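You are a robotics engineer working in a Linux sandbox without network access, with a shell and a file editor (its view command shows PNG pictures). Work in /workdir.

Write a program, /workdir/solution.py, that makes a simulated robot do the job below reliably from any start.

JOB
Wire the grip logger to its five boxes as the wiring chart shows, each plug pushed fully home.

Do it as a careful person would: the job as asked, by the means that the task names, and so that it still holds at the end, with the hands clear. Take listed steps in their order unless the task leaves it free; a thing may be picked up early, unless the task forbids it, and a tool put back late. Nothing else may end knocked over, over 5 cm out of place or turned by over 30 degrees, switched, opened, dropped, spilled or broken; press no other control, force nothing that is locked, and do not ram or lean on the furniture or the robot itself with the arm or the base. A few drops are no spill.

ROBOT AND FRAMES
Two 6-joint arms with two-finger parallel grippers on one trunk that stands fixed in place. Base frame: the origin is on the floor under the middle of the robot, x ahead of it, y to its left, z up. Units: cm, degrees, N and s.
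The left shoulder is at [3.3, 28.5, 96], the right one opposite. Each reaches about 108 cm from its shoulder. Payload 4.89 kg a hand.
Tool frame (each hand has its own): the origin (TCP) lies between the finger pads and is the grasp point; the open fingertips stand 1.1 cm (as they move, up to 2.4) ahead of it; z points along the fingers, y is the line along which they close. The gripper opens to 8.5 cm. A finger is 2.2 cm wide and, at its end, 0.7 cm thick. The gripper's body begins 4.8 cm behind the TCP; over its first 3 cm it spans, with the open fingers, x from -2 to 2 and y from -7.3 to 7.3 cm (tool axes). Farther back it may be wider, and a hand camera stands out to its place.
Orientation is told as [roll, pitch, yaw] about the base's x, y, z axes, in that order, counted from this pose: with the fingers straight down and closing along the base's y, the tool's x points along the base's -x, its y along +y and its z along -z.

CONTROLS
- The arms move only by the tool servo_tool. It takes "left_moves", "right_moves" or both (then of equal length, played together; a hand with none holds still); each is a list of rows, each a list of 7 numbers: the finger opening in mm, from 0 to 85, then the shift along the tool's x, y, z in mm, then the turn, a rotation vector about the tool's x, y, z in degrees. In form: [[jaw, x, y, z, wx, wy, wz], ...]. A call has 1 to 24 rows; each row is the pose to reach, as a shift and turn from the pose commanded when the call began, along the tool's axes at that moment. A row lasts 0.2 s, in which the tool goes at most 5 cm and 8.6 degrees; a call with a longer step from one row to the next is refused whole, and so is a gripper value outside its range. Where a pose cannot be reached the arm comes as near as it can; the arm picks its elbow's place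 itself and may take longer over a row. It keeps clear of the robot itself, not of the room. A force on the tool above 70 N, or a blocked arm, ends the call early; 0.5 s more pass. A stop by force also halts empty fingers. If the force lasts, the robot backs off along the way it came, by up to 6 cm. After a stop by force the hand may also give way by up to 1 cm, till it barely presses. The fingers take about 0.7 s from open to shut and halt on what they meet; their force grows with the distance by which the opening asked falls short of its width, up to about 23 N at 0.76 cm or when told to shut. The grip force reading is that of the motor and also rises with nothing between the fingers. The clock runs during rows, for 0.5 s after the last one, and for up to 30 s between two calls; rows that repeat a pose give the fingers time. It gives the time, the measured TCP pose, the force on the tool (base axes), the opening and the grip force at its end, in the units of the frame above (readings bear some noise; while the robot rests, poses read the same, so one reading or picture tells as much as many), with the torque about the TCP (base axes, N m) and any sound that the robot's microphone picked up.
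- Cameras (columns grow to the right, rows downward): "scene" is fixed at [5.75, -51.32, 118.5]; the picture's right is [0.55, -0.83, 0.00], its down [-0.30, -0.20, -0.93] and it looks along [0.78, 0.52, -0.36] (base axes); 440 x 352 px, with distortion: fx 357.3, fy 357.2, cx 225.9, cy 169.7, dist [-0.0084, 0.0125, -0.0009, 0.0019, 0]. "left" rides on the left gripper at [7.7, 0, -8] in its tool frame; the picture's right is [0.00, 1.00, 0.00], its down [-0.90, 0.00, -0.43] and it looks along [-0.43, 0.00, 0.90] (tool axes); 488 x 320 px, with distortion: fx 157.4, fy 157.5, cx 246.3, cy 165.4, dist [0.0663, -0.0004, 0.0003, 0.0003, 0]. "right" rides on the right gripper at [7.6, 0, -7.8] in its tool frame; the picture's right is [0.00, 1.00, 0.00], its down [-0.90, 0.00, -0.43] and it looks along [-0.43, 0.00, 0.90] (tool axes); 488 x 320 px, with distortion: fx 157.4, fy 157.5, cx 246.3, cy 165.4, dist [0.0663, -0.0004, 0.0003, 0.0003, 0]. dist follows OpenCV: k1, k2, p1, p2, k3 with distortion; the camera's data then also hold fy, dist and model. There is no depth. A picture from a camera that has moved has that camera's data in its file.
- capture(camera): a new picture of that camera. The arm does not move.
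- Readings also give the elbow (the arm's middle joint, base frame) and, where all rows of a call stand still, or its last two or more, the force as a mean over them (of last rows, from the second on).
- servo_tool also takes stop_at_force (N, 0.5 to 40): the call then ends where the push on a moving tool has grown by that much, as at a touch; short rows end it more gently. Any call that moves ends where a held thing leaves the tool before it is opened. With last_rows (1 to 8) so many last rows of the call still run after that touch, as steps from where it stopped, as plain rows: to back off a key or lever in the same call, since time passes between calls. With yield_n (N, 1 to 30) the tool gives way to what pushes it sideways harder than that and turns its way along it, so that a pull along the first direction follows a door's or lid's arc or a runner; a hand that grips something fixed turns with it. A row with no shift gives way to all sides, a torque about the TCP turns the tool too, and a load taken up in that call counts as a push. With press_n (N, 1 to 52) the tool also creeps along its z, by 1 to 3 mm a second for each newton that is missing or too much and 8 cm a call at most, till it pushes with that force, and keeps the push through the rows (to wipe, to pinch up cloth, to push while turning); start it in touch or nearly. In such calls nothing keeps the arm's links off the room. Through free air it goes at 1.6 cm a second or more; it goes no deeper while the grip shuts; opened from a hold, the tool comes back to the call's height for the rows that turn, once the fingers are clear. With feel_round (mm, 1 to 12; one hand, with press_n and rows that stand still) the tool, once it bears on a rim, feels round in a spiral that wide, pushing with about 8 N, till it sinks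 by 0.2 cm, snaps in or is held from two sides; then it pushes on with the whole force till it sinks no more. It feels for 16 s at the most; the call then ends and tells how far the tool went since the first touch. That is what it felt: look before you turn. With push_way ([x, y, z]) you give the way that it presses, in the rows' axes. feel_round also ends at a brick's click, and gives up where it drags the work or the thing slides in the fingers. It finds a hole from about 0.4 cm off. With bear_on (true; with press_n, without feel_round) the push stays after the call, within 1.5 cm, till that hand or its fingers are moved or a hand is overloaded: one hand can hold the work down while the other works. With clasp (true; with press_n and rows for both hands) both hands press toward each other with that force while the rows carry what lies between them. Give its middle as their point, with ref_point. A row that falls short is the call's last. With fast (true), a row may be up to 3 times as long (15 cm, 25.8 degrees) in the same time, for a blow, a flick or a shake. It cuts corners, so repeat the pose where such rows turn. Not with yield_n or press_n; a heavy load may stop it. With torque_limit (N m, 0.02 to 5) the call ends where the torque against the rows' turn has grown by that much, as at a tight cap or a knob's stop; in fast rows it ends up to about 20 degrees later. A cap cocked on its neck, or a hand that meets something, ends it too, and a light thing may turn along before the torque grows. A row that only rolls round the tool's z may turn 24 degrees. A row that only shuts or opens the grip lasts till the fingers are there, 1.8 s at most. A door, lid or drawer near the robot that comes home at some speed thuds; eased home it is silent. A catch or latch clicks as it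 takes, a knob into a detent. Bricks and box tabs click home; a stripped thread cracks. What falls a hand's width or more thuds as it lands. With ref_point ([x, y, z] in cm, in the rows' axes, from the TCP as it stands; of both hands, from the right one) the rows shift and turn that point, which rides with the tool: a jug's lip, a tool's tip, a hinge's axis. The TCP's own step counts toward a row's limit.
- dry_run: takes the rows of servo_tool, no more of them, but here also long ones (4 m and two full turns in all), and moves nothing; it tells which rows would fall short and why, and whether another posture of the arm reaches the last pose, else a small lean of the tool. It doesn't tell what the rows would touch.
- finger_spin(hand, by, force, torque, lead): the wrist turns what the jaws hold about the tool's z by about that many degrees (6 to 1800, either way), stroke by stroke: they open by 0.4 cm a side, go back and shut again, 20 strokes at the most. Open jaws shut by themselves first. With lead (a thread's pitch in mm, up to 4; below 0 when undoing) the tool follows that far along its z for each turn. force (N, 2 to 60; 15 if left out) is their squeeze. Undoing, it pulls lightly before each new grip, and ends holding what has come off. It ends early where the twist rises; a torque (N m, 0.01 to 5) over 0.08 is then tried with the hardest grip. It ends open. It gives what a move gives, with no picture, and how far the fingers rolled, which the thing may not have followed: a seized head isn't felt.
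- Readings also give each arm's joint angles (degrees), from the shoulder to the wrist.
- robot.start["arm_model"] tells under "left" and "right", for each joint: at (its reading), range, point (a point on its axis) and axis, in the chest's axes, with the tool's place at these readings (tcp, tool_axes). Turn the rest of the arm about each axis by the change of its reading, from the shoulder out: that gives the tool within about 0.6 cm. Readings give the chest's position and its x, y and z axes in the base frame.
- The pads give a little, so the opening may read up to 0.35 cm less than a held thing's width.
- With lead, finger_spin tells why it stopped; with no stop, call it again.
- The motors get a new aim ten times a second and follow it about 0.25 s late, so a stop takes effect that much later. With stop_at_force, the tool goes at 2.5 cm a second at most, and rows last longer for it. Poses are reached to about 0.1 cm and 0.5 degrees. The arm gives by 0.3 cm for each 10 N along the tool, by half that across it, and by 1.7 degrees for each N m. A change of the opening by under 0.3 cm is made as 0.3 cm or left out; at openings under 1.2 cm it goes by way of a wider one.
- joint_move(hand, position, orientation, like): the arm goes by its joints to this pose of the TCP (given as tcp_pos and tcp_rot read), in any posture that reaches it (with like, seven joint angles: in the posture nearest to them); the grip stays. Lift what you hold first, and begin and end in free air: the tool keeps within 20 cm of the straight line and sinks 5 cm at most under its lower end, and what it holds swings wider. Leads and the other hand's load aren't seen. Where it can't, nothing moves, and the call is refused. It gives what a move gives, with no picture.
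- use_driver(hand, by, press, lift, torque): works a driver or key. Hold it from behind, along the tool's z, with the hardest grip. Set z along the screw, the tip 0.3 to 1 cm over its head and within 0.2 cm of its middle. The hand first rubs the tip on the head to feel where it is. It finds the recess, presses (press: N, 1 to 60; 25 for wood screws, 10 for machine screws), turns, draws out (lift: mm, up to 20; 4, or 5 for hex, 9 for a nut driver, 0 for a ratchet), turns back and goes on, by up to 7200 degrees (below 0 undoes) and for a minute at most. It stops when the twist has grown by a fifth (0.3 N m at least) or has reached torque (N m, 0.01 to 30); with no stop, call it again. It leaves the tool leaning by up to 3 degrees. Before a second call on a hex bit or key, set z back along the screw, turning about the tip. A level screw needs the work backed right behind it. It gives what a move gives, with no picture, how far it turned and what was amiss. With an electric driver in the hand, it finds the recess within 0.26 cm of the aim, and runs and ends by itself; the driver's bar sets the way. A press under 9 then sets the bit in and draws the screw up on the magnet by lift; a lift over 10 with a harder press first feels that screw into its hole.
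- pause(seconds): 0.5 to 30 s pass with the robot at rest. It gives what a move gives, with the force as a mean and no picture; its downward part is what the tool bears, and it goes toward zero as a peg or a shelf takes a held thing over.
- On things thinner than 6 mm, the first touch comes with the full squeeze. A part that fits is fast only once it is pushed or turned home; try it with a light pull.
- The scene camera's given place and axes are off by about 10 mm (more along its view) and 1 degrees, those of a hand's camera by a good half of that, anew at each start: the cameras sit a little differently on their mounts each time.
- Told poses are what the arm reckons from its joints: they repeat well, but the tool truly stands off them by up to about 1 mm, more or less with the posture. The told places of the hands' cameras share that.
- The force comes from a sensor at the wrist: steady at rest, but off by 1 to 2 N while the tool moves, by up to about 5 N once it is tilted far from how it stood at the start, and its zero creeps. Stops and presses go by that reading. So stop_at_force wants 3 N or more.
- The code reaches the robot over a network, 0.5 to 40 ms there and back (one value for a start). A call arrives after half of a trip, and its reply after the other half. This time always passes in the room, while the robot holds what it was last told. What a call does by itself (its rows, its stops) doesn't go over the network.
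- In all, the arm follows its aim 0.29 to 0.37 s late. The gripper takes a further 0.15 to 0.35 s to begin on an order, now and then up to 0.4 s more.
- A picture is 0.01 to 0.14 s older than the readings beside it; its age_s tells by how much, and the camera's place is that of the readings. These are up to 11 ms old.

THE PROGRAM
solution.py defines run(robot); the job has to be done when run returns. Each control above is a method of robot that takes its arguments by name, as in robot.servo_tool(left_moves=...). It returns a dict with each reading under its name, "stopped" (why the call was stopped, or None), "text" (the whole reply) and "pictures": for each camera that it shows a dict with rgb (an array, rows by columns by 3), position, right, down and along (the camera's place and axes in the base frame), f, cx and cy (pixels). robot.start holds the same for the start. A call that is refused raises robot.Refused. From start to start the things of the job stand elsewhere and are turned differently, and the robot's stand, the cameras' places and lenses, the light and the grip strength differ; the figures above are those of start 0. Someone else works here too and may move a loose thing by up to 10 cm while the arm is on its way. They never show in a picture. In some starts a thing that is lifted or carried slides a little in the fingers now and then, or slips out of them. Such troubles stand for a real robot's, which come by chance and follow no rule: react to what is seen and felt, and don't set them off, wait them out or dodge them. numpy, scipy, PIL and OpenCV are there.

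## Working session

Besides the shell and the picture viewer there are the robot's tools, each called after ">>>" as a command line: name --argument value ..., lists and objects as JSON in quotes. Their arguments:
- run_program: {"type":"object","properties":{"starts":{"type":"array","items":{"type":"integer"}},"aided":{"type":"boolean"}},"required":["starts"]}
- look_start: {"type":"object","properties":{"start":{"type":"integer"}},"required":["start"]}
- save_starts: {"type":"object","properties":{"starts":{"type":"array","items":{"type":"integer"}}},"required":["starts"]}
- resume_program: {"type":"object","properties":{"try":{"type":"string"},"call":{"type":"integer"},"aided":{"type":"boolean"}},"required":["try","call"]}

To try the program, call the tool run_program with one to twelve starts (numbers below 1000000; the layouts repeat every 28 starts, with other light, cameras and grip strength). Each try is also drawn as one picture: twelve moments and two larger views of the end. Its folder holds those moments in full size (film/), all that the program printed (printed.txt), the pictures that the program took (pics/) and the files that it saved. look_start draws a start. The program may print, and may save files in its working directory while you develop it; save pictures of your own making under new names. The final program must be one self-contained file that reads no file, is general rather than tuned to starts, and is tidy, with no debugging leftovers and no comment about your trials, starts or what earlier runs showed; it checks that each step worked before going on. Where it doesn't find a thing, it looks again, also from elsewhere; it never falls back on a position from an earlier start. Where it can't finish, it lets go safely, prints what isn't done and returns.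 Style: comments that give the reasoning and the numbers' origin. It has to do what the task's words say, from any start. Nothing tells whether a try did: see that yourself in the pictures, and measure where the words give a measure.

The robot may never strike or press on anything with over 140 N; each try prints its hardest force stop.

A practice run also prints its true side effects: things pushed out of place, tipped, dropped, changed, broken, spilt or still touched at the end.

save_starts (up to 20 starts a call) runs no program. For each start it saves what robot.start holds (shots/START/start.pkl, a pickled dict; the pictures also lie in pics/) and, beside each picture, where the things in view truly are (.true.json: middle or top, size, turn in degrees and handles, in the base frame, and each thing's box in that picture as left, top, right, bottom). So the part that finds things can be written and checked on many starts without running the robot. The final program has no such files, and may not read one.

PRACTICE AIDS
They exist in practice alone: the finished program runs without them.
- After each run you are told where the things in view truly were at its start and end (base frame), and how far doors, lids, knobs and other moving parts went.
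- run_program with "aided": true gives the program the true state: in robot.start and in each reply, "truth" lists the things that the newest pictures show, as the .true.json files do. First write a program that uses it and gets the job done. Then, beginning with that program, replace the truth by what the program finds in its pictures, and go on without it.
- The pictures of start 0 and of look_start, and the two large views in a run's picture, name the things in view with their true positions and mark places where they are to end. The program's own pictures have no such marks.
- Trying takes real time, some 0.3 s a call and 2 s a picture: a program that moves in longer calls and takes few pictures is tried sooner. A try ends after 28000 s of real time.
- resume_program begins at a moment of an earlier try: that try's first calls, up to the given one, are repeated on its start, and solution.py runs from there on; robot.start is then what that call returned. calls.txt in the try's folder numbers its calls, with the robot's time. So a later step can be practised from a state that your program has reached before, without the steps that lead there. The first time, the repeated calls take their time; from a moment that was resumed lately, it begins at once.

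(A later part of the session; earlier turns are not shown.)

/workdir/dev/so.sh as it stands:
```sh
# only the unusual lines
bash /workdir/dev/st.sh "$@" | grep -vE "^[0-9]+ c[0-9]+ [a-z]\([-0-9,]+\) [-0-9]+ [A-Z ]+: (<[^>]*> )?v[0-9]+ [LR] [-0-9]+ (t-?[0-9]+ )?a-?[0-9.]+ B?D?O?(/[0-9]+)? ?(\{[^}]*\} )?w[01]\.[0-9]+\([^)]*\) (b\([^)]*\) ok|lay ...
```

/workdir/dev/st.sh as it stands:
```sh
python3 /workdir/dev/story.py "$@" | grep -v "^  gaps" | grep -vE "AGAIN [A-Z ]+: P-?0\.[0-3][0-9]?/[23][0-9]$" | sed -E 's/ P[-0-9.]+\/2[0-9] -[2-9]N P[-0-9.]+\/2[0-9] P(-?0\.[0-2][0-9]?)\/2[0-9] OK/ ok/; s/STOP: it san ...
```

```bash
cd /workdir; bash dev/st.sh 021_start93 | head -120
```

```text
== 021_start93
 ORDER
39 c23 w(76,-27) -146 VIDEO: <n3 m0.53 p0 l0.0 S t0 dz0.3 y-1> UNSURE
53 c31 w(76,-27) -146 VIDEO: <n3 m0.53 p0 l0.0 S t0 dz0.3 y-3> UNSURE
67 c39 w(76,-27) -146 VIDEO: <n3 m0.53 p0 l0.0 S t0 dz0.3 y-3> UNSURE
81 c47 w(82,-37) -151 CAMERA: <n3 m0.56 p0 l0.0 S t-1 dz0.2 y8> v28 R -141 a0.5 {9^ 3^ 3^ 20^ 49} w1.72(0.1) lay(77,-43,-141) Fstop
119 c66 w(76,-27) -169 VIDEO: <n3 m0.58 p0 l0.0 S t0 dz0.3 y-3> v34 R 5 a-0.6 B {2^ 3^ 4^ 4^ 7} w1.68(0.3 y-180 p0) lay(70,-28,-40) Fstop
155 c85 w(75,-44) -133 CAMERA: <n3 m0.49 p0 l0.0 S t0 dz0.2 y7> v40 R -127 a0.5 {4^ 3^ 3^ 16^ 43} w1.72(0.1) lay(69,-48,-127) Fstop
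192 c104 w(70,-28) 162 VIDEO: <n3 m0.58 p0 l0.0 S t0 dz0.3 y5> v46 R 165 a-0.6 {2^ 4^ 5^ 4^ 7} w1.68(0.8) b(0.8) P0.8/24 -0N FEEL v50 ok
268 c143 w(66,-22) -165 CAMERA: <n3 m0.57 p0 l0.0 S t-3 dz0.3 y3> v53 R -4 a-0.6 B {1^ 2^ 3^ 5^ 13} w1.72(-0.4 y179 p-3) lay(70,-29,40) Fstop
306 c162 w(68,-22) -180 CAMERA: <n3 m0.57 p-8 l0.0 S t-13 dz0.1 y7> v59 R -1 t14 a0.5 B {10^ 3^ 3^ 14^ 41+3} w1.68(0.9 y-180 p-13) lay(66,-22,40) Fstop
345 c181 w(67,-21) -176 CAMERA: <n3 m0.50 p0 l0.0 S t0 dz0.2 y-1> UNSURE
364 c189 w(67,-21) -178 CAMERA: <n3 m0.51 p0 l0.0 S t0 dz0.2 y3> UNSURE
382 c197 w(67,-21) -178 CAMERA: <n3 m0.51 p0 l0.0 S t0 dz0.2 y3> UNSURE
401 c205 g(74,-22) -169 NETWORK: UNSURE
419 c213 g(71,-10) -173 NET: <n3 m0.44 p-4 l0.5 t0 dz0.6 y0> UNSURE
440 c223 g(74,-22) -169 NETWORK: UNSURE
459 c231 g(71,-10) -173 NET: <n3 m0.43 p-4 l0.5 t0 dz0.6 y0> UNSURE
480 c241 g(74,-22) -169 NETWORK: UNSURE
499 c249 g(71,-10) -173 NET: UNSURE
520 c259 g(74,-22) -169 NETWORK: UNSURE
540 c267 g(74,-22) 10.0 DRAW: v103 R -75 a-3.0 B w0.33 lay(75,-7,-75)
574 c282 g(75,-19) -144 NETWORK: UNSURE
592 c290 g(71,-7) -162 NET: UNSURE
614 c300 g(71,-7) 10.0 DRAW: v115 R 15 a-3.0 downF5.6 w0.29(4.0 y161 p0) lay(78,5,15)
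644 c315 g(75,-19) -142 NETWORK: UNSURE
661 c323 g(76,-19) -142 NETWORK: UNSURE
678 c331 g(73,6) 157 NET: v129 R 158 a-0.6 DO w1.52(0.8) b(0.8) ok
734 c366 y(80,-4) 175 RIGHT F: UNSURE
747 c374 y(79,-4) 176 RIGHT F: UNSURE
759 c382 y(80,8) 177 CH B: v143 L 158 a-0.4 D/14 w1.52(0.8) b(0.8) ok
819 c418 y(79,-3) -157 RIGHT F: <n3 m0.31 p-2 l0.0 t0 dz0.1 y-1> v149 R -5 t8 a2.9 B {82^+16 59^+10 50^+3 84^+32 129+50 36} w0.64(4.6 y-179 p0) lay(67,-6,40)
855 c437 y(70,-3) -157 RIGHT F: UNSURE
872 c445 y(71,-3) -157 RIGHT F: UNSURE
888 c453 y(71,-3) 10.0 DRAW: v161 R -60 a-3.0 B w0.29 lay(78,9,-60)
919 c468 y(75,12) 108 RIGHT F: <n2 m0.72 p0 l0.0 t0 dz0.1 y-1> v167 R 107 a-0.4 DO w1.52(0.5) b(0.4) P2.69/23 0N FEEL v170 P0.9/24 -3N P0.87/26 P-0.37/25 OK
992 c509 b(77,24) 162 SUPPLY: v173 L 163 a-0.6 D w1.27(0.7) b(0.8) ok
1046 c541 b(71,16) -142 POWER: v179 L -143 a-0.6 D w1.27(0.8) b(0.9) ok
1100 c574 r(77,30) -173 CH A: v185 L -172 a-0.4 D/4 {2^ 3^ 3^ 4^ 28 4} w1.52(0.7) b(0.8) ok
1165 c610 r(73,31) -99 LEFT F: v191 L 80 a-0.4 B w1.52(-0.4 y-180 p0) lay(77,34,-90)
1202 c630 r(74,33) 155 LEFT F: <n3 m0.75 p-4 l0.0 t0 dz-0.1 y1> v197 L 159 t2 a-0.4 D {5^ 7^ 6^ 4^+3 6+3 3} soft0.19/6.4 HELDUP v199
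1230 c645 r(74,33) 162 LEFT F: <n3 m0.70 p-2 l0.0 t0 dz-0.1 y0> v202 L 163 t4 a-0.4 D {14^ 10^ 4 9^ 12 3} soft0.16/5.3 w1.52(0.5) left SNAGGED v205 LOST
1266 c665 r(74,33) 162 LEFT F: v208 L 163 a2.9 {26^ 17^ 5 14^ 14 3} w0.6(-2.7) lay(67,37,163)
1303 c684 r(71,33) 173 LEFT F: <n3 m0.76 p-8 l0.0 t-10 dz-0.1 y-81> v214 L 174 t-2 a-0.4 D {4^ 4^ 3^ 6^ 13 3} w1.52(1.4 y-91 p15) b(1.5 y-89 p23) P2.26/22 -0N FEEL v218 P-0.76/12 0N BLOCKED v219 lay(67,30,140) Fstop
1395 c731 r(66,30) 162 LEFT F: <n3 m0.74 p0 l0.0 t0 dz-0.2 y-3> v224 L 161 a-0.4 D {2^ 2^ 2 6^ 19 3} soft0.4/17.6 HELDUP v226
1424 c746 r(66,30) 10.0 DRAW: v227 L 60 a-3.0 {2^ 2^ 2 6^ 19 3} w0.33 lay(78,19,60)
1454 c761 r(75,24) 115 LEFT F: <n3 m0.81 p-4 l0.0 t-8 dz-0.3 y-30> v233 L 110 t2 a-0.4 D {1^ 2^ 2 22^ 40 3} soft0.44/17.7 HELDUP v235
1481 c776 r(75,25) 126 LEFT F: <n3 m0.80 p-2 l0.0 t-6 dz-0.4 y-19> v238 L 116 t4 a-0.4 D {15^ 9^ 4 31^ 46 3} w1.52(1.8 y95 p-12) b(1.9 y96 p-10) P2.96/26 -1N FEEL v242 P2.42/24 -4N P2.42/24 BLOCKED v243 lay(67,21,140)
1550 c816 r(67,23) 157 LEFT F: <n3 m0.69 p-10 l0.0 t-15 dz-0.3 y-24> v248 L 153 t-4 a-0.4 D {1^ 2^ 2^ 13^ 45 3} soft0.48/17.5 HELDUP v250
1578 c831 r(67,23) 153 LEFT F: <n3 m0.70 p-12 l0.0 t-15 dz-0.2 y-23> v253 L 150 t-6 a-0.4 D {12 8 4 19^ 43 3} soft0.48/21.5 HELDUP v255
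1607 c846 r(67,23) 10.0 DRAW: v256 L 45 a-3.0 {12 8 4 19^ 43 3} w0.29 lay(78,11,45)
1636 c861 r(75,15) 144 LEFT F: <n3 m0.76 p-2 l0.0 t0 dz-0.3 y3> v262 L 147 t4 a-0.4 D {10^ 15^ 2^ 7^+6 20+8 3} soft0.52/21.2 HELDUP v264
  SHORTS 0.19 0.18 0.22 0.14 0.15 0.12 0.09
1768 c952 w(68,-18) -146 CAMERA: <n3 m0.53 p0 l0.0 S t0 dz0.2 y6> v274 R -143 a0.5 {3^ 3^ 3^ 18^ 33} w1.68(-0.1) lay(77,-24,-115) Fstop
1808 c971 w(77,-22) -121 CAMERA: <n3 m0.50 p0 l0.0 S t-6 dz0.2 y7> UNSURE
1825 c979 w(77,-22) 10.0 DRAW: v282 R -15 a-3.0 B w0.23(3.6 y-128 p0) lay(72,-5,-15)
1856 c994 w(75,-10) -117 CAMERA: <n3 m0.54 p-18 l0.0 S t-18 dz0.3 y9> v288 R -111 t-12 a0.5 {12^ 3^ 3^ 28^ 46+2} w1.68(-0.5 y-0 p-18) lay(74,-14,-111) Fstop
1891 c1013 w(74,-14) -112 CAMERA: <n3 m0.51 p-2 l0.0 S t-4 dz0.3 y7> UNSURE
1908 c1021 w(74,-14) -112 CAMERA: <n3 m0.51 p-2 l0.0 S t-4 dz0.3 y7> UNSURE
1925 c1029 w(74,-14) -112 CAMERA: <n3 m0.50 p0 l0.0 S t-4 dz0.3 y-7> UNSURE
1942 c1037 w(74,-14) -112 CAMERA: <n3 m0.51 p-4 l0.0 S t-4 dz0.3 y5> v306 R -108 t2 a0.5 {3^ 3^ 3^ 20^ 29} w1.68(-0.1 y-0 p-4) lay(67,-14,-108) Fstop
1980 c1056 w(67,-13) -149 CAMERA: <n3 m0.49 p0 l0.0 S t-1 dz0.2 y8> v312 R -145 a0.5 {9^ 3^ 4^ 19^ 32+2} w1.72(0.2) lay(77,-31,-145) Fstop
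2025 c1075 w(75,-22) -167 CAMERA: <n3 m0.50 p4 l0.0 S t0 dz0.3 y9> UNSURE
2045 c1083 w(75,-22) 10.0 DRAW: v320 R -30 a-3.0 B {1 1 2 5^ 46} downF7.6 w0.23(2.8 y-116 p-14) lay(69,-9,-30)
2077 c1098 w(74,-15) -119 CAMERA: <n3 m0.55 p-20 l0.0 S t-11 dz0.5 y-1> v326 R -121 t-14 a0.5 {4^ 3^ 3^ 9^ 47} downF5.2 w1.68(-0.6 y0 p-11) lay(67,-3,-121) Fstop
2121 c1117 w(66,-3) -180 CAMERA: <n3 m0.54 p0 l0.0 S t-1 dz0.2 y6> v332 R 3 a0.5 B {6^ 4^ 5^ 25^ 42} w1.72(0.8 y179 p-1) lay(70,9,180)
2175 c1140 w(66,8) -74 CAMERA: <n3 m0.73 p-18 l0.0 S t-20 dz0.0 y82> v338 L -82 t-12 a1.3 {7^ 8^ 2^ 4^ 5+2} w1.12(-1.7 y-82 p-20) lay(75,-1,-90 roll50.0)
2219 c1159 g(73,-12) -175 NETWORK: UNSURE
2240 c1167 g(73,-12) 10.0 DRAW: v346 R 0 a-3.0 w0.29(-3.7 y-179 p0) lay(75,2,0) Fstop
2273 c1182 g(70,4) 167 NETWORK: <n3 m0.90 p-16 l0.0 t-17 dz-0.0 y0> v352 R -26 t22 a0.5 B {1^ 1 2 7^ 40} w1.48(1.4 y-180 p-16) lay(71,-13,40)
2326 c1203 g(72,-12) -139 NETWORK: UNSURE
2346 c1211 g(72,-12) -139 NETWORK: UNSURE
2365 c1219 g(72,-12) -139 NETWORK: UNSURE
2385 c1227 g(72,-12) -139 NETWORK: UNSURE
2405 c1235 g(72,-12) 10.0 DRAW: v372 R 45 a-3.0 soft0.21/19.7 HELDUP v374
2426 c1246 g(72,-13) -137 NETWORK: UNSURE
2445 c1254 g(72,-13) -137 NETWORK: UNSURE
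2464 c1262 g(72,-13) -137 NETWORK: UNSURE
2483 c1270 g(72,-13) -137 NETWORK: UNSURE
2503 c1278 g(72,-13) 10.0 DRAW: v391 R 0 a-3.0 w0.29 lay(78,4,0)
2536 c1293 g(69,-8) -119 NETWORK: UNSURE
2556 c1301 g(69,-9) -119 NETWORK: UNSURE
2575 c1309 r(74,17) 149 LEFT F: v405 L 156 a-0.4 D {2^ 2^ 2 6^ 25 3} w1.48(1.2 y-89 p19) b(1.2 y-88 p18) P2.21/24 -1N FEEL v409 P1.6/22 -0N BLOCKED v410 lay(70,13,140)
2667 c1355 r(69,14) 169 LEFT F: <n3 m0.76 p0 l0.0 t0 dz-0.2 y0> v415 L 160 a-0.4 D/13 {2^ 2^ 2 6^ 21 3} w1.52(1.8 y88 p-16) b(1.7 y89 p-16) P3.01/24 0N FEEL v419 P2.5/25 -4N P2.48/24 BLOCKED v420 lay(77,16,45)
2741 c1396 r(78,17) 88 LEFT F: <n3 m0.77 p-10 l0.0 t-14 dz-0.3 y-16> v425 L 84 t-4 a-0.4 D {1^ 2 2 5^ 45 7} w1.52(1.0 y89 p-14) b(1.3 y88 p-4) P1.76/24 -1N FEEL v429 P1.64/22 -2N P1.62/22 BLOCKED v430 lay(77,28,84)
2822 c1437 r(78,17) 10.0 DRAW: v433 L -60 a-3.0 B {1^ 2 2 5^ 45 7} w0.23 lay(69,4,-60)
2857 c1452 r(67,9) -173 LEFT F: v439 L -174 a-0.4 D {1^ 1^ 2 6^ 29 3} downF4.6 w1.56(1.5 y-1 p4) b(1.4 y-1 p4) P3.68/22 -1N FEEL v443 P2.22/22 -7N P0.5/25 P0.51/23 P0.5/27 P0.51/24 P0.5/28 BLOCKED v444 lay(67,8,115)
2976 c1515 r(68,8) 61 LEFT F: <n3 m0.70 p-12 l0.0 t-11 dz-0.0 y-12> v449 L 62 t-6 a-0.4 D {9^ 1 2 36^ 42+3 3} left soft0.16/1.7 w1.6(0.4 y57 p-11)
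3004 c1531 r(68,8) 59 LEFT F: <n3 m0.79 p-12 l0.0 t-13 dz0.1 y-38> v454 L 60 t-6 a-0.4 D {21^ 8 4 43^ 45+3 3} w1.56(0.6 y64 p-11) b(0.6 y-10 p1) ok
  SHORTS 0.17 0.14 0.24 0.21 0.17 0.15 0.15 0.09
3187 c1653 w(71,-1) -77 CAMERA: <n3 m0.57 p-12 l0.0 S t-10 dz-0.1 y48> v468 R -76 t-6 a0.5 {1^ 1 2 11^ 12} w1.12(-0.3 y-95 p-16) lay(77,16,0 roll-50.0) SNAGGED v471 LOST
3233 c1673 w(70,-1) -77 CAMERA: <n3 m0.41 p-12 l0.0 S t-16 dz-0.2 y80> UNSURE
3251 c1681 w(70,-2) -74 CAMERA: <n3 m0.43 p-16 l0.0 S t-16 dz-0.1 y80> UNSURE
3270 c1689 w(70,-2) 10.0 DRAW: v480 L 90 a-3.0 {8^ 14^ 10^ 10^ 15} w0.33(-2.9 y113 p-19) lay(78,11,90)
3310 c1704 w(80,6) -85 CAMERA: NOGRASP
3310 c1704 w(80,6) 10.0 DRAW: v484 L -75 a-3.0 B {2^ 2^ 3^ 5^ 15} w0.29(-2.6 y-115 p-16) lay(69,-3,-75)
3344 c1719 w(73,4) -126 CAMERA: <n3 m0.86 p-16 l0.0 S t-19 dz-0.1 y90> v490 L -120 t-10 a0.5 {3^ 2^ 2 6^ 6} w1.08(-1.0 y-90 p-19) lay(77,14,0 roll-50.0)
3390 c1739 w(75,7) -57 CAMERA: <n3 m0.79 p-16 l0.0 S t-20 dz-0.1 y86> v496 L -55 t-10 a-0.6 w1.08(0.2 y-89 p-19) lay(66,18,-115 roll50.0)
3436 c1758 w(67,14) -155 CAMERA: <n3 m0.88 p-16 l0.0 S t-17 dz0.0 y90> v502 L -154 t-10 a0.5 {4^ 1^ 2 10^ 9} w1.12(-0.9 y-90 p-17) lay(68,6,-45 roll-50.0)
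3481 c1778 w(67,14) 10.0 DRAW: v506 L 30 a-3.0 {4^ 1^ 2 10^ 9} w0.29(-2.9 y-175 p-16) lay(78,2,30)
3515 c1793 w(79,-6) -5 CAMERA: <n3 m0.55 p8 l0.0 S t-1 dz0.0 y8> v512 R 1 t14 a1.3 {23^ 14^ 4^ 24^+2 15+8} w1.72(-0.3) lay(78,6,1) Fstop
3555 c1812 w(77,6) 9 CAMERA: <n3 m0.61 p-2 l0.0 S t-8 dz0.1 y8> v518 L 15 t4 a1.3 {4^ 5^ 3^ 7^ 10} w1.76(-0.7 y0 p-8) lay(68,27,15) Fstop
3600 c1831 w(67,24) 0 CAMERA: <n2 m0.92 p-16 l0.8 S t-19 dz0.7 y91> <n3 m0.91 p-16 l0.0 S t-19 dz-0.1 y89> v526 L -30 t22 a0.5 B {4^ 2^ 2 7^ 4} w1.08(1.3 y90 p-19) lay(68,13,65 roll50.0)
3656 c1855 w(65,16) -79 CAMERA: <n3 m0.88 p-24 l0.5 S t-22 dz-0.1 y133> v532 L -88 t-18 a-0.6 {2^ 2^ 3^ 5^ 10} w1.12(-0.1 y-92 p-18) lay(71,6,-88 roll-50.0)
3699 c1875 w(69,6) -88 CAMERA: UNSURE
3713 c1883 g(68,-11) -131 NETWORK: UNSURE
3732 c1891 g(68,-11) -131 NETWORK: UNSURE
3750 c1899 g(68,-11) 10.0 DRAW: v548 R 45 a-3.0 w0.33(-3.8 y179 p0) lay(78,1,45)
3780 c1914 g(67,4) -162 NETWORK: UNSURE
3800 c1922 g(67,3) -162 NETWORK: UNSURE
3820 c1930 g(67,3) -162 NETWORK: UNSURE
3840 c1938 g(67,3) -162 NETWORK: UNSURE
3859 c1946 g(67,3) 10.0 DRAW: v568 L 15 a-3.0 w0.72(-2.8 y179 p0) lay(78,-5,15)
3894 c1961 g(70,-7) -144 NETWORK: <n3 m0.50 p-2 l0.0 t-7 dz-0.1 y4> UNSURE
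3914 c1969 g(70,-8) -139 NETWORK: <n3 m0.49 p-4 l0.0 t-7 dz-0.1 y2> UNSURE
3934 c1977 g(70,-8) -139 NETWORK: <n3 m0.50 p-2 l0.0 t-7 dz-0.1 y4> UNSURE
3955 c1985 g(70,-7) -139 NETWORK: <n3 m0.48 p-2 l0.0 t-7 dz-0.1 y4> UNSURE
3975 c1993 g(70,-7) 10.0 DRAW: v588 R 45 a-3.0 Fstop
3996 c2002 g(70,-8) -139 NETWORK: <n3 m0.50 p-2 l0.0 t-7 dz-0.1 y3> UNSURE
4016 c2010 g(70,-8) -139 NETWORK: <n3 m0.49 p-2 l0.0 t-7 dz-0.1 y3> UNSURE
```

```bash
cd /workdir && bash dev/so.sh 021_start87 021_start108 021_start121 021_start84 021_start110 021_start111 021_start67; cat dev/pl.py
```

```text
== 021_start87
272 c165 y(79,5) 137 CH B: v46 L 134 a-0.4 D {3^ 1^ 2 21^ 34+4 3} left w1.52(1.1 y-0 p-9) b(1.1 y0 p-9) P2.58/24 -4N P2.56/23 BLOCKED v50 lay(77,7,140)
331 c202 y(77,6) 101 CH B: v55 L 98 a-0.4 DO w1.56(0.8) b(0.7 y0 p5) P2.96/22 -0N FEEL v59 ok
545 c326 b(74,10) 160 SUPPLY: v80 L 158 a-0.6 D/3 {2^ 5^ 6^ 4^ 10} Fstop
572 c339 b(74,10) 160 SUPPLY: v84 L -19 a1.3 B {14^ 10^ 7^ 10^ 10} Fstop
594 c352 b(78,5) -20 POWER: <n3 m0.22 p-2 l0.0 t-1 dz-0.0 y164> UNSURE
607 c360 b(73,9) 137 SUPPLY: v92 L 158 a-0.6 D {16^ 19^ 21^ 10^ 11} Fstop
636 c373 b(73,9) 137 POWER: <n3 m0.66 p-4 l0.0 t-8 dz-0.1 y0> v96 L -44 t10 a-0.6 B {1^ 2^ 3^ 4^ 7} Fstop
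659 c386 b(73,9) 137 SUPPLY: <n3 m0.70 p-6 l0.0 t-8 dz-0.1 y0> v100 L 136 t0 a1.3 {14^ 9^ 5^ 10^ 8} Fstop
684 c399 b(73,9) 10.0 DRAW: v102 L -15 a-3.0 B {14^ 9^ 5^ 10^ 8} w0.75(-2.7 y179 p0) lay(74,-6,-15)
716 c414 b(77,-4) -113 SUPPLY: <n3 m0.51 p0 l0.0 t-6 dz-0.2 y49> LOOPED
725 c420 b(77,-4) 10.0 DRAW: v108 L 90 a-3.0 {2^+3 16^ 17^ 5^+5 17+5} w0.23 lay(71,10,90) Fstop
852 c487 b(71,9) 133 SUPPLY: <n3 m0.82 p-6 l0.0 t-9 dz-0.3 y7> v127 L 130 t0 a-0.6 D soft0.39/17.9 HELDUP v129
878 c502 b(71,9) 133 SUPPLY: <n3 m0.82 p-4 l0.0 t-8 dz-0.3 y7> v132 L 132 t2 a-0.6 D {12 7 4 11^ 11} soft0.39/18.0 HELDUP v134
905 c517 b(71,9) 135 SUPPLY: <n3 m0.83 p-4 l0.0 t-8 dz-0.3 y6> v137 L 132 t2 a1.3 {24 13 5 17^ 10} soft0.39/16.9 HELDUP v139
932 c532 b(71,9) 10.0 DRAW: v140 L -30 a-3.0 B {24 13 5 17^ 10} w0.33 lay(74,-7,-30)
  SHORTS 0.11 0.12 0.11 0.11 0.11 0.13 0.13 0.10 0.07
1379 c818 y(86,-15) 0 AGAIN RIGHT F: P0.15/22 left
  SHORTS 0.16 0.12 0.10 0.10 0.10 0.10 0.11 0.15 0.10 0.11
== 021_start108
312 c184 y(77,-1) 175 CH B: <n3 m0.84 p0 l0.0 t0 dz0.1 y-46> v52 R 174 a-0.4 D w1.49(1.1 y38 p0) b(1.5 y70 p1) P0.2/26 -4N P0.2/26 P0.3/23 OK
  SHORTS 0.11 0.08 0.09 0.09 0.09 0.07 0.16 0.09 0.10 0.11
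== 021_start121
369 c221 w(70,-28) 175 VIDEO: v58 R 174 a-0.6 D w1.68(0.8) b(0.9 y0 p3) P-0.09/22 -1N FEEL v62 P-0.32/24 -3N P-0.3/24 P-0.3/23 OK
673 c392 r(73,30) -97 LEFT F: v89 L 82 a-0.4 B w1.52(-0.4 y179 p0) lay(75,36,-40) thud
707 c411 r(74,33) 162 LEFT F: <n3 m0.71 p-4 l0.0 t0 dz-0.2 y4> v95 L 163 t2 a-0.4 D {6^ 10^ 11^ 3+4 4+4 3} soft0.2/6.1 HELDUP v97
735 c426 r(74,33) 155 LEFT F: <n3 m0.73 p-4 l0.0 t0 dz-0.1 y-1> v100 L 163 t2 a-0.4 D {13^ 9^ 4^ 8^ 9 3} soft0.2/4.7 HELDUP v102
798 c460 r(68,30) 167 LEFT F: <n3 m0.71 p-4 l0.0 t0 dz-0.1 y0> v111 L 167 t2 a-0.4 D {2^ 3^ 2^ 5^ 11 3} soft0.15/5.9 w1.52(0.7 y-28 p0) b(1.6 y-80 p4) P1.43/28 -1N FEEL v115 P1.5/1 1N BLOCKED v116
862 c493 r(87,22) 0 AGAIN LEFT F: soft0.65/19.5 HELDUP v117 P-0.68/16 soft0.57/17.1 HELDUP v119 P-1.05/5 P0.15/24 LOST
  SHORTS 0.18 0.16 0.09 0.07 0.09 0.12 0.09 0.11 0.10 0.07
== 021_start84
 ORDER
711 c440 r(86,2) 0 AGAIN CH A: left P0.04/23 left
  SHORTS 0.07 0.08 0.06 0.04 -0.00 0.01 0.03 0.05 0.04 0.02
== 021_start110
508 c298 b(68,-7) -124 POWER: v70 L -121 a-0.6 D w1.32(0.8) b(0.7) P-0.17/23 -2N FEEL v74 ok
857 c504 w(86,-16) 0 AGAIN VIDEO: P0.12/23 left
  SHORTS 0.11 0.09 0.10 0.15 0.13 0.12 0.16 0.13 0.14 0.13
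== 021_start111
505 c299 b(72,26) 171 SUPPLY: v70 L 170 a-0.6 D w1.32(1.1) b(1.1) P0.36/25 -6N P0.36/24 P0.33/23 OK
  SHORTS 0.22 0.19 0.18 0.15 0.16 0.19 0.17 0.16 0.19 0.15
== 021_start67
705 c426 b(86,7) 0 AGAIN POWER: left P-0.58/1
  SHORTS 0.15 0.09 - 0.10 0.08 0.08 0.09 0.12 0.08 0.09 NOTFOUND
832 c523 b(0,0) 10.0 DRAW: v101 L -60 a-3.0 B {1 2 3 23 3} w0.33 lay(71,14,-60) Fstop SNAGGED v104
862 c539 b(82,4) -36 POWER: v107 L -33 t12 a-0.6 D {4^ 3^ 5^ 30^ 19} Fstop downF5.3
904 c562 b(82,4) -36 POWER: v116 L -35 t12 a-0.6 D {14^ 9^ 7^ 15^ 34} downF5.5 w1.35(1.1) b(1.2) ok
  SHORTS 0.11 0.09 0.05 0.07 0.06 0.11 0.12 0.08 0.12 0.09
# plan crops: python3 dev/pl.py COLS HALF RUN:i@x,y ...   (raw picture if no @)
exec(open('/workdir/dev/lib.py').read())
ims=[]; C={}; half=float(sys.argv[2]); N=280
for a in sys.argv[3:]:
    if ':' in a: run,a=a.split(':')
    if run not in C: C[run]=load(run)
    V,row=C[run]
    if '@' in a:
        i,xy=a.split('@'); xy=[float(t) for t in xy.split(',')]
    else: i=a; xy=None
    v=V[int(i)]
    if xy is None: ims.append(raw(v,scale=N/260)); continue
    g=plane_grid(np.array([xy[0]+half,xy[1]+half,PLAN_Z+.3]),heading(-90),heading(180),N,N,2*half/N)
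    c,sh=v.sample(g); c=c*min(150/np.median(c[sh]),2) if sh.any() else c
    ims.append(label(c.clip(0,255).astype(np.uint8),'%s v%s %s'%(run.split('start')[1],i,v.tag)))
sheet(ims,int(sys.argv[1]))
```

```bash
cd /workdir && export OMP_NUM_THREADS=1; cat dev/lib.py; python3 dev/pl.py 3 7 021_start93:15 16 17 16@76,-27 64@74,-22 65@74,-22 021_start121:15 16 17
```

```text
import glob, pickle, json, sys, time
import numpy as np
np.set_printoptions(suppress=True, linewidth=200, precision=2)
for f in sorted(glob.glob('/workdir/src/*.py')):
    exec(compile(open(f).read(), f, 'exec'))
def load_old(s):
    L = pickle.load(open(f'/workdir/runs/006_start{s}/log.pkl', 'rb'))
    return [View(p['cam'], p, p['pos'], p['R'], 8.5, np.zeros(6)) for p in L]
def start_truth(s):
    T = {}
    for c in ('scene', 'left', 'right'):
        for t in json.load(open(f'/workdir/shots/{s%28}/pics/000_{c}.true.json'))['things']:
            if 'plug' in t['name']: T[(t['name'], tuple(t['centre']))] = t
    return list(T.values())
def true_plug(t):
    lead=t['name'].split()[0]; sh=PLUGS[lead]; yaw=wrap(t['yaw']+90)
    c=np.array(t['centre'],float)+heading(yaw)*(RELIEF-sh.pin)/2
    p=Plug(lead,c,yaw); p.pitch=90-t['tilt']; return p
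COL={'red':(255,0,0),'yellow':(255,255,0),'green':(0,255,0),'black':(80,80,255),'white':(255,255,255)}
def draw_plan(P,plugs=(),scale=1):
    a=(P.tint*130).clip(0,255); a[~P.shown]*=.4
    b=np.zeros_like(a)+P.shown[...,None]*30
    for k,c in P.colours.items(): b+=c[...,None]*np.array(COL[k])
    out=[]
    for im in (a,b):
        im=cv2.resize(im.clip(0,255).astype(np.uint8),None,fx=scale,fy=scale,interpolation=cv2.INTER_CUBIC)
        for p in plugs:
            for part in p.parts():
                h=cv2.convexHull(np.round(((P.cells(P.cast(part))+.5)*scale-.5)*16).astype(np.int32)); cv2.polylines(im,[h],True,(0,255,255),1,cv2.LINE_AA,4)
        out.append(im.transpose(1,0,2)[::-1,::-1])
    return out
def true_plug2(t):
    lead = t['name'].split()[0]; sh = PLUGS[lead]; yaw = wrap(t['yaw'] + 90)
    p=Plug(lead, np.array(t['centre'], float) + frame(yaw, t['tilt']-90)[:, 0] * (RELIEF - sh.pin) / 2, yaw); p.pitch=t['tilt']-90; return p
def load(run):
    D=pickle.load(open(f'/workdir/runs/{run}/log.pkl','rb')); V=[]
    for i,e in enumerate(D['views']):
        v=View(e['hand'],e['picture'],e['tcp'],e['tool'],e['opening'],D['mounts'][e['hand']]); v.tag=e['tag']; v.index=i; v.call=e['call']
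        v.truth=[true_plug2(t) for t in e['truth'] or [] if t['name'].endswith('plug')]; V.append(v)
    return V,Row(D['places'],D['yaw'])
def label(im,t):
    im=np.ascontiguousarray(im); cv2.putText(im,t,(3,13),0,.45,(0,255,255),1,cv2.LINE_AA); return im
def sheet(ims,cols,name='/workdir/view/a.png'):
    H=max(i.shape[0] for i in ims); W=max(i.shape[1] for i in ims)
    ims=[cv2.copyMakeBorder(np.ascontiguousarray(i.clip(0,255).astype(np.uint8)),0,H-i.shape[0]+2,0,W-i.shape[1]+2,0) for i in ims]
    while len(ims)%cols: ims.append(ims[0]*0)
    cv2.imwrite(name,np.vstack([np.hstack(ims[i:i+cols]) for i in range(0,len(ims),cols)])[...,::-1])
def raw(v,box=(60,320,114,374),scale=1.5):
    im=v.rgb[::-1,::-1][box[0]:box[1],box[2]:box[3]].astype(np.uint8)
    return label(cv2.resize(im,None,fx=scale,fy=scale,interpolation=cv2.INTER_CUBIC),'v%d %s'%(v.index,v.tag))
```

View /workdir/view/a.png

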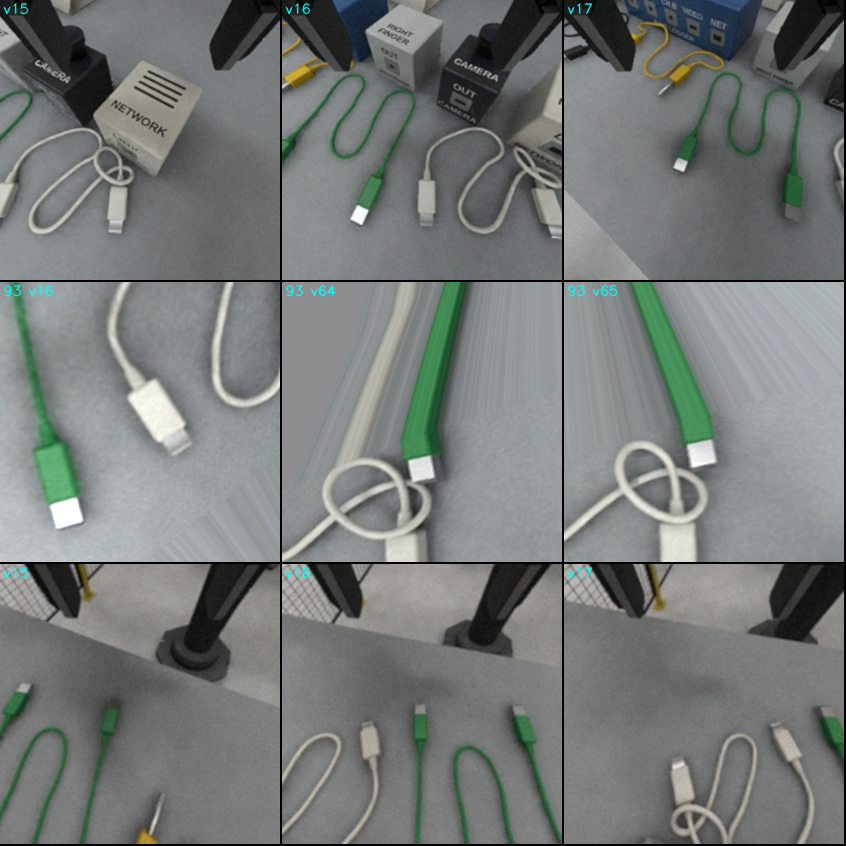

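```bash
cd /workdir && head -30 runs/021_start93/dev.txt | cut -c1-330; grep -h survey runs/02[01]_start*/dev.txt | cut -c1-300; cat src/20_view.py
```

```text
   14 c21 survey [86.52  3.09 77.51] 0.08696419546924919 {'left': array([ 0.38,  0.38,  0.91, -0.06,  0.37,  0.66]), 'right': array([-1.66,  0.36,  0.47, -0.78,  4.85,  0.39])} {'left': 39, 'right': 10}
   14 c21   stock v10 b(77,24,162)0.78 b(74,13,162)0.75 r(77,30,-173)0.60 y(80,7,178)0.77 y(79,-4,173)0.76 g(71,-11,-166)0.78
   14 c21   stock v11 b(77,24,162)0.78 b(74,13,162)0.75 r(77,30,-173)0.60 y(79,-3,173)0.78[!0.1 -1.1 0.0 -2] y(80,7,178)0.77 w(77,-27,-149)0.85 w(82,-35,-160)0.71S[!-0.8 -1.5 0.3 -11] g(74,-22,-164)0.93 g(71,-11,-164)0.88
   14 c21   stock v12 b(74,13,164)0.75[!-0.2 -0.4 0.1 1] b(77,24,164)0.74 r(77,30,-177)0.73 r(75,44,-61)0.69 y(79,-3,173)0.78[!0.1 -1.1 0.0 -2] y(80,8,-180)0.67 w(77,-27,-149)0.85 w(82,-35,-160)0.71S[!-0.8 -1.5 0.3 -11] g(74,-22,-164)0.93 g(71,-11,-164)0.88
   14 c21   stock v13 b(74,13,164)0.75[!-0.2 -0.4 0.1 1] b(77,24,164)0.74 r(77,30,-177)0.73 r(75,44,-61)0.69 y(79,-3,173)0.78[!0.1 -1.1 0.0 -2] y(80,8,-180)0.67 w(82,-37,-149)0.96[!-0.4 -0.4 -0.0 0] w(76,-27,-146)0.94[!-0.0 -1.0 0.0 3] g(71,-11,-164)0.88 g(73,-21,-164)0.84[!0.2 -1.4 0.1 3]
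   14 c21 ORDER ['white', 'green', 'yellow', 'black', 'red']
   39 c23   stock v14 w(76,-27,-146)0.96[!-0.0 -0.5 0.0 3] w(82,-37,-151)0.92
   39 c23 TASK white [ 76.33 -26.97  74.55] -146 VIDEO
   47 c29   stock v16 w(77,-28,-146)0.98[!0.3 0.4 0.0 3] w(83,-37,-149)0.77
   47 c29   measure v15 n3 m0.53/0.98 p0 l0.00 S | true p0 d [0.45 0.03 0.35] y-1
   47 c29 UNSURE
   53 c31   stock v18 w(76,-27,-146)0.97[!-0.0 -0.5 0.0 3] w(82,-37,-151)0.93
   53 c31 TASK white [ 76.33 -26.93  74.55] -146 VIDEO
   61 c37   stock v20 w(77,-28,-146)0.98[!0.2 0.4 0.0 3] w(83,-37,-147)0.80
   61 c37   measure v19 n3 m0.53/0.98 p0 l0.00 S | true p0 d [ 0.5  -0.04  0.35] y-3
   61 c37 UNSURE
   67 c39   stock v22 w(76,-27,-146)0.96[!-0.0 -0.5 0.0 3] w(82,-37,-149)0.86
   67 c39 TASK white [ 76.35 -26.92  74.55] -146 VIDEO
   75 c45   stock v24 w(77,-28,-146)0.98[!0.3 0.4 0.0 3] w(83,-37,-147)0.80
   75 c45   measure v23 n3 m0.53/0.98 p0 l0.00 S | true p0 d [ 0.51 -0.01  0.35] y-3
   75 c45 UNSURE
   81 c47   stock v26 w(76,-27,-146)0.97[!-0.0 -0.5 0.0 3] w(82,-37,-151)0.93
   81 c47 TASK white [ 82.48 -36.8   74.55] -151 CAMERA
   92 c53   stock v28 w(82,-37,-146)0.94[!-0.3 -0.4 -0.0 3] w(77,-27,-146)0.86S[!-0.1 -0.2 0.3 3]
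   92 c53   measure v27 n3 m0.56/0.94 p0 l0.00 S | true p-1 d [-0.35 -0.05  0.25] y8
   92 c53 pick R yaw-141 t6 a0.5  | -0.6:9^ 0.5:3^ 1.3:3^ -1.6:20^ -2.8:49
  100 c56     down [ 82.49 -37.07  77.03] F [-1.3  0.1  0.4] w 2.79  
  102 c57     soft -0.01 0.1 1.8
  104 c59     shut [ 82.49 -37.07  77.02] F [-1.3  0.2  0.3] w 1.72   v30 TRUE white [ 82.38 -37.09  74.6 ] off [ 0.1  -0.05 -2.42] dyaw 0 pitch 0
  104 c59 lay [ 76.89 -43.13  76.72] -141 0.0
   13 c21 survey [86.61  3.04 77.58] -0.05510429890690386 {'left': array([ 0.04,  0.01, -0.22,  0.21,  0.28, -0.5 ]), 'right': array([-0.52,  0.33,  0.48, -0.31, -0.05, -0.35])} {'left': 30, 'right': 28}
   16 c21 survey [86.47 -2.08 77.6 ] -0.020164378064045432 {'left': array([-0.12,  0.56, -0.18, -0.31,  0.19,  0.04]), 'right': array([ 0.07, -0.01,  0.53, -0.22, -0.17,  0.41])} {'left': 27, 'right': 34}
   17 c21 survey [86.51 -1.91 77.6 ] -0.13058717876223558 {'left': array([ 1.07,  0.93, -1.43, -0.32, -0.18,  0.1 ]), 'right': array([-0.08,  0.07,  0.09, -0.41, -0.22,  0.32])} {'left': 29, 'right': 38}
   16 c21 survey [86.41  2.96 77.58] 0.05632844685329784 {'left': array([-0.21, -0.38, -0.64,  0.03,  0.25, -0.07]), 'right': array([ 0.22,  0.69, -1.08, -0.08,  0.11,  0.1 ])} {'left': 38, 'right': 40}
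   17 c21 survey [86.37 -1.99 77.54] -0.039200944284716384 {'left': array([ 0.3 ,  0.29, -0.26, -0.35, -0.25,  0.31]), 'right': array([ 0.55,  0.28,  0.53,  0.22, -0.55, -0.01])} {'left': 42, 'right': 39}
   16 c21 survey [86.47  2.97 77.62] -0.11824251997678698 {'left': array([-0.11, -0.16, -0.22, -0.21,  0.12, -0.28]), 'right': array([ 0.78, -0.16,  0.74, -0.54, -0.2 ,  0.13])} {'left': 40, 'right': 38}
   15 c21 survey [86.45 -2.06 77.54] 0.015289848629986053 {'left': array([ 0.27, -0.21, -0.31,  0.3 , -0.14, -0.65]), 'right': array([ 0.55,  0.18, -0.63, -0.42,  0.16, -0.45])} {'left': 42, 'right': 45}
   18 c21 survey [86.43  2.94 77.58] -0.1082655237934417 {'left': array([-0.13, -0.4 ,  0.37, -0.19, -0.28, -0.53]), 'right': array([-0.27, -0.05, -0.3 , -0.71, -0.15, -0.41])} {'left': 39, 'right': 32}
   17 c21 survey [86.44  2.98 77.56] 0.04757936668104813 {'left': array([-0.24,  0.06,  0.29, -0.07, -0.39,  0.27]), 'right': array([-0.83, -0.11, -0.1 , -0.08,  0.25, -0.7 ])} {'left': 39, 'right': 37}
   13 c21 survey [ 86.48 -12.02  77.6 ] 0.009442522797657253 {'left': array([ 0.38,  0.02,  0.36, -0.35, -0.02,  0.18]), 'right': array([-0.47,  0.35,  0.04, -0.43, -0.06,  0.49])} {'left': 23, 'right': 33}
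   15 c21 survey [86.53 -2.1  77.59] -0.06261164391665411 {'left': array([ 0.29, -0.68,  0.14,  0.04,  0.56,  0.06]), 'right': array([-0.48,  0.17,  0.87, -0.42,  0.05, -0.46])} {'left': 30, 'right': 33}
   16 c21 survey [86.44  2.97 77.59] -0.14526316290875688 {'left': array([ 0.55, -0.52, -0.74, -0.22, -0.18, -0.  ]), 'right': array([ 0.37, -0.7 , -0.1 ,  0.3 ,  0.11, -0.42])} {'left': 39, 'right': 36}
   16 c21 survey [86.44 -2.04 77.58] -0.06517245744235182 {'left': array([ 0.47,  0.74,  0.44,  0.55, -0.62,  0.34]), 'right': array([ 0.03, -0.11,  0.49, -0.02, -0.05, -0.52])} {'left': 36, 'right': 40}
   13 c21 survey [86.37 -2.03 77.58] 0.01739072555285643 {'left': array([-0.45,  0.21, -0.84,  0.31, -0.15,  0.43]), 'right': array([ 0.56, -0.17, -0.26, -0.13, -0.02,  0.01])} {'left': 40, 'right': 39}
   16 c21 survey [86.46  3.05 77.6 ] -0.09613394667107339 {'left': array([-0.17,  0.02, -0.28,  0.37, -0.2 , -0.22]), 'right': array([-0.56,  0.43, -0.37,  0.13, -0.09, -0.13])} {'left': 29, 'right': 29}
   14 c21 survey [86.52  3.09 77.51] 0.08696419546924919 {'left': array([ 0.38,  0.38,  0.91, -0.06,  0.37,  0.66]), 'right': array([-1.66,  0.36,  0.47, -0.78,  4.85,  0.39])} {'left': 39, 'right': 10}

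# ------------------------------------------------------------------ pictures

def fingertip(opening):
    """How far the fingertips stand ahead of the TCP: 1.1 open, 2.4 shut, on a 5.7 cm link."""
    return math.sqrt(5.7 ** 2 - (opening / 2 - 0.57) ** 2) - 3.3


class View:
    """A picture of a hand's camera, with the pose of that hand."""

    def __init__(self, hand, picture, tcp, tool, opening, mount):
        self.hand, self.tcp, self.tool, self.opening = hand, tcp, tool, opening
        self.rgb = np.asarray(picture["rgb"], np.float32)
        self.told_eye = np.array(picture["position"], float)
        told = np.column_stack([picture["right"], picture["down"], picture["along"]])
        self.told_axes = Rotation.from_matrix(told).as_matrix()
        self.focus = np.array([picture["f"], picture.get("fy", picture["f"])])
        self.centre = np.array([picture["cx"], picture["cy"]])
        self.dist = np.array(picture.get("dist", np.zeros(5)), float)
        self.set_mount(mount)

    def set_mount(self, mount):
        """mount: the camera's true shift (cm) and turn (degrees) in its told axes."""
        self.eye = self.told_eye + self.told_axes @ mount[:3]
        self.axes = self.told_axes @ Rotation.from_rotvec(mount[3:], degrees=True).as_matrix()

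    def project(self, points):
        """Pixels of points, by OpenCV's lens model; far outside for points behind the camera."""
        local = (points - self.eye) @ self.axes
        depth = np.maximum(local[..., 2], 1e-3)
        x, y = np.clip(local[..., 0] / depth, -3, 3), np.clip(local[..., 1] / depth, -3, 3)
        k1, k2, p1, p2, k3 = self.dist
        r2 = np.minimum(x * x + y * y, 4.0)
        gain = 1 + r2 * (k1 + r2 * (k2 + r2 * k3))
        u = x * gain + 2 * p1 * x * y + p2 * (r2 + 2 * x * x)
        v = y * gain + 2 * p2 * x * y + p1 * (r2 + 2 * y * y)
        return np.stack([u, v], -1) * self.focus + self.centre

    def sample(self, grid):
        """The colours at a grid of points, and whether the picture shows each of them."""
        pixels = self.project(grid).astype(np.float32)
        rows, columns = self.rgb.shape[:2]
        inside = ((pixels >= 1) & (pixels <= (columns - 2, rows - 2))).all(-1)
        colours = cv2.remap(self.rgb, pixels, None, cv2.INTER_CUBIC, borderMode=cv2.BORDER_REPLICATE)
        return np.maximum(colours, 0.0), inside & ~self.behind_fingers(grid)

    def behind_fingers(self, points):
        """Whether the gripper may be in the line of sight to each point."""
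        eye = (self.eye - self.tcp) @ self.tool
        way = (points - self.eye) @ self.tool
        run = np.maximum(-way[..., 0], 1e-3)

        def crossing(x):
            share = (eye[0] - x) / run
            return np.abs(eye[1] + share * way[..., 1]), eye[2] + share * way[..., 2]

        tip, half = fingertip(self.opening), self.opening / 2
        near_y, near_z = crossing(1.3)
        far_y, far_z = crossing(-1.4)
        past_tips = near_z > tip + 0.25
        between = (far_y < half - 0.15) & (near_z > -4.5)
        # The pad's outer side slopes away for 2.5 cm; above that the links spread quickly.
        above = tip - near_z
        outside = near_y > half + 1.2 + 0.45 * above + 2.2 * np.maximum(above - 2.0, 0.0)
        return ~(past_tips | between | outside)


def plane_grid(origin, across, down, columns, rows, step):
    """Points of a plane, laid out like a picture's pixels."""
    v, u = np.mgrid[0:rows, 0:columns]
    return origin + step * (u[..., None] * across + v[..., None] * down)


# ------------------------------------------------------------------ finding the sockets

FACE_STEP = 0.08      # cm per sample of a housing's front, a little finer than a pixel there
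HOLE_HALF = 13        # samples; the pattern then stays within the 2.4 cm plate round a hole


def hole_pattern(shape):
    """A dark hole, a little wider than its pin, on an even plate."""
    size = 2 * HOLE_HALF + 1
    x, y = (np.mgrid[0:4 * size, 0:4 * size][::-1] - 2 * size + 0.5) * FACE_STEP / 4
    a, b = shape.pin_width / 2 + 0.07, shape.pin_height / 2 + 0.07
    hole = np.hypot(x, y) < a if shape.round else (np.abs(x) < a) & (np.abs(y) < b)
    hole = cv2.resize(hole.astype(np.float32), (size, size), interpolation=cv2.INTER_AREA)
    return 1.0 - cv2.GaussianBlur(hole, (0, 0), 1.3)


def hole_scores(view, middle, yaw, shape, reach_y, reach_z):
    """How like a hole the front looks round a place, so many samples to each side and up and down."""
    across, a, b = heading(yaw - 90.0), reach_y + HOLE_HALF, reach_z + HOLE_HALF
    grid = plane_grid(middle - FACE_STEP * (a * across - b * UP), across, -UP,
                      2 * a + 1, 2 * b + 1, FACE_STEP)
    colours, shown = view.sample(grid)
    grey, pattern = colours.mean(-1), hole_pattern(shape)
    score = cv2.matchTemplate(grey, pattern, cv2.TM_CCOEFF_NORMED)
    inner = (slice(HOLE_HALF, -HOLE_HALF),) * 2
    whole = cv2.erode(shown.astype(np.uint8), np.ones(pattern.shape, np.uint8))[inner] > 0
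    # Grain on an even face may look like a hole too, but is far too faint for one.
    dark = cv2.blur(grey, (5, 5))[inner] < 0.9 * cv2.blur(grey, pattern.shape)[inner]
    return np.where(whole & dark, score, 0.0)


def find_row(views):
    """The row's place, to about a centimetre, from the whole pattern of holes; None if unsure."""
    reach = int(70 / FACE_STEP)
    ys = (reach - np.arange(2 * reach + 1)) * FACE_STEP
    middle = np.array([ROW_X, 0.0, SOCKET_Z])
    profiles = {}
    for shape in set(PLUGS.values()):
        # The uncorrected cameras put a hole up to 1.5 cm too high or low and 0.6 cm aside.
        best = np.max([hole_scores(v, middle, 0.0, shape, reach, 20).max(0) for v in views], axis=0)
        profiles[shape] = ndimage.uniform_filter1d(
            ndimage.maximum_filter1d(ramp(best, 0.7, 0.9), 13), 9)
    votes = sum(np.interp(-(ys + offset), -ys, profiles[PLUGS[lead]], 0.0, 0.0)
                for _, lead, offset in CHART)
    y = ys[votes.argmax()]
    if votes.max() < 5.5 or votes.max() < votes[np.abs(ys - y) > 2.5].max() + 1.0:
        return None
    return Row([middle + (0.0, y + offset, 0.0) for _, _, offset in CHART])


def see_hole(view, socket, yaw, reach):
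    """The pixel of a socket's hole if it shows within so many samples of its expected place."""
    score = hole_scores(view, socket.place, yaw, socket.shape, reach, reach)
    v, u = np.unravel_index(score.argmax(), score.shape)
    if not (0 < u < 2 * reach and 0 < v < 2 * reach) or score[v - 1:v + 2, u - 1:u + 2].min() < 0.6:
        return None
    if score[v, u] < 0.86:    # lettering reaches 0.8, clear holes 0.9 and more
        return None

    def peak(a, b, c):
        return 0.5 * (a - c) / min(a - 2 * b + c, -1e-6)

    right, down = u + peak(*score[v, u - 1:u + 2]) - reach, v + peak(*score[v - 1:v + 2, u]) - reach
    return view.project(socket.place + FACE_STEP * (right * heading(yaw - 90.0) - down * UP))


def adjust(views, row):
    """Fit both camera mounts and all sockets to the holes in the views (bundle adjustment).

    Returns the row, the mounts, and for each hand the number of holes that agree with the fit.
    """
    offsets = np.array([offset for _, _, offset in CHART])
    # Spread of a mount's shift and turn, as the robot's description gives them.
    mount_spread = np.tile([0.5, 0.5, 0.9, 0.6, 0.6, 0.6], 2)
    pixel_spread = 0.25

    def unpack(values):
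        mounts = dict(zip(HANDS, values[:12].reshape(2, 6)))
        x, y, yaw = values[12:15]
        places = (x, y, SOCKET_Z) + offsets[:, None] * heading(yaw + 90.0) + values[15:].reshape(-1, 3)
        for view in views:
            view.set_mount(mounts[view.hand])
        return mounts, places, yaw

    def misses(values):
        places = unpack(values)[1]
        return [views[i].project(places[seen]) - pixels for i, seen, pixels in sightings]

    def residuals(values):
        # A socket is held loosely to the row's pattern, so that a hidden one has a place too.
        return np.concatenate([values[:12] / mount_spread, values[14:15] / 3.0, values[15:] / 0.06]
                              + [miss.ravel() / pixel_spread for miss in misses(values)])

    values = np.concatenate([np.zeros(12), row.middle[:2], np.zeros(1 + 3 * len(CHART))])
    mounts = unpack(values)[0]
    agreeing = dict.fromkeys(HANDS, 0)
    for reach in (20, 8, 5):
        sightings = []
        for i, view in enumerate(views):
            found = {j: see_hole(view, s, row.yaw, reach) for j, s in enumerate(row.sockets)}
            seen = [j for j in found if found[j] is not None]
            if seen:
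                sightings.append((i, seen, np.array([found[j] for j in seen])))
        if not sightings:
            return row, mounts, agreeing
        values = least_squares(residuals, values, loss="soft_l1", f_scale=1.5, max_nfev=40).x
        mounts, places, yaw = unpack(values)
        row = Row(places, yaw)
    for (i, _, _), miss in zip(sightings, misses(values)):
        agreeing[views[i].hand] += int((np.linalg.norm(miss, axis=1) < 0.7).sum())
    return row, mounts, agreeing
```

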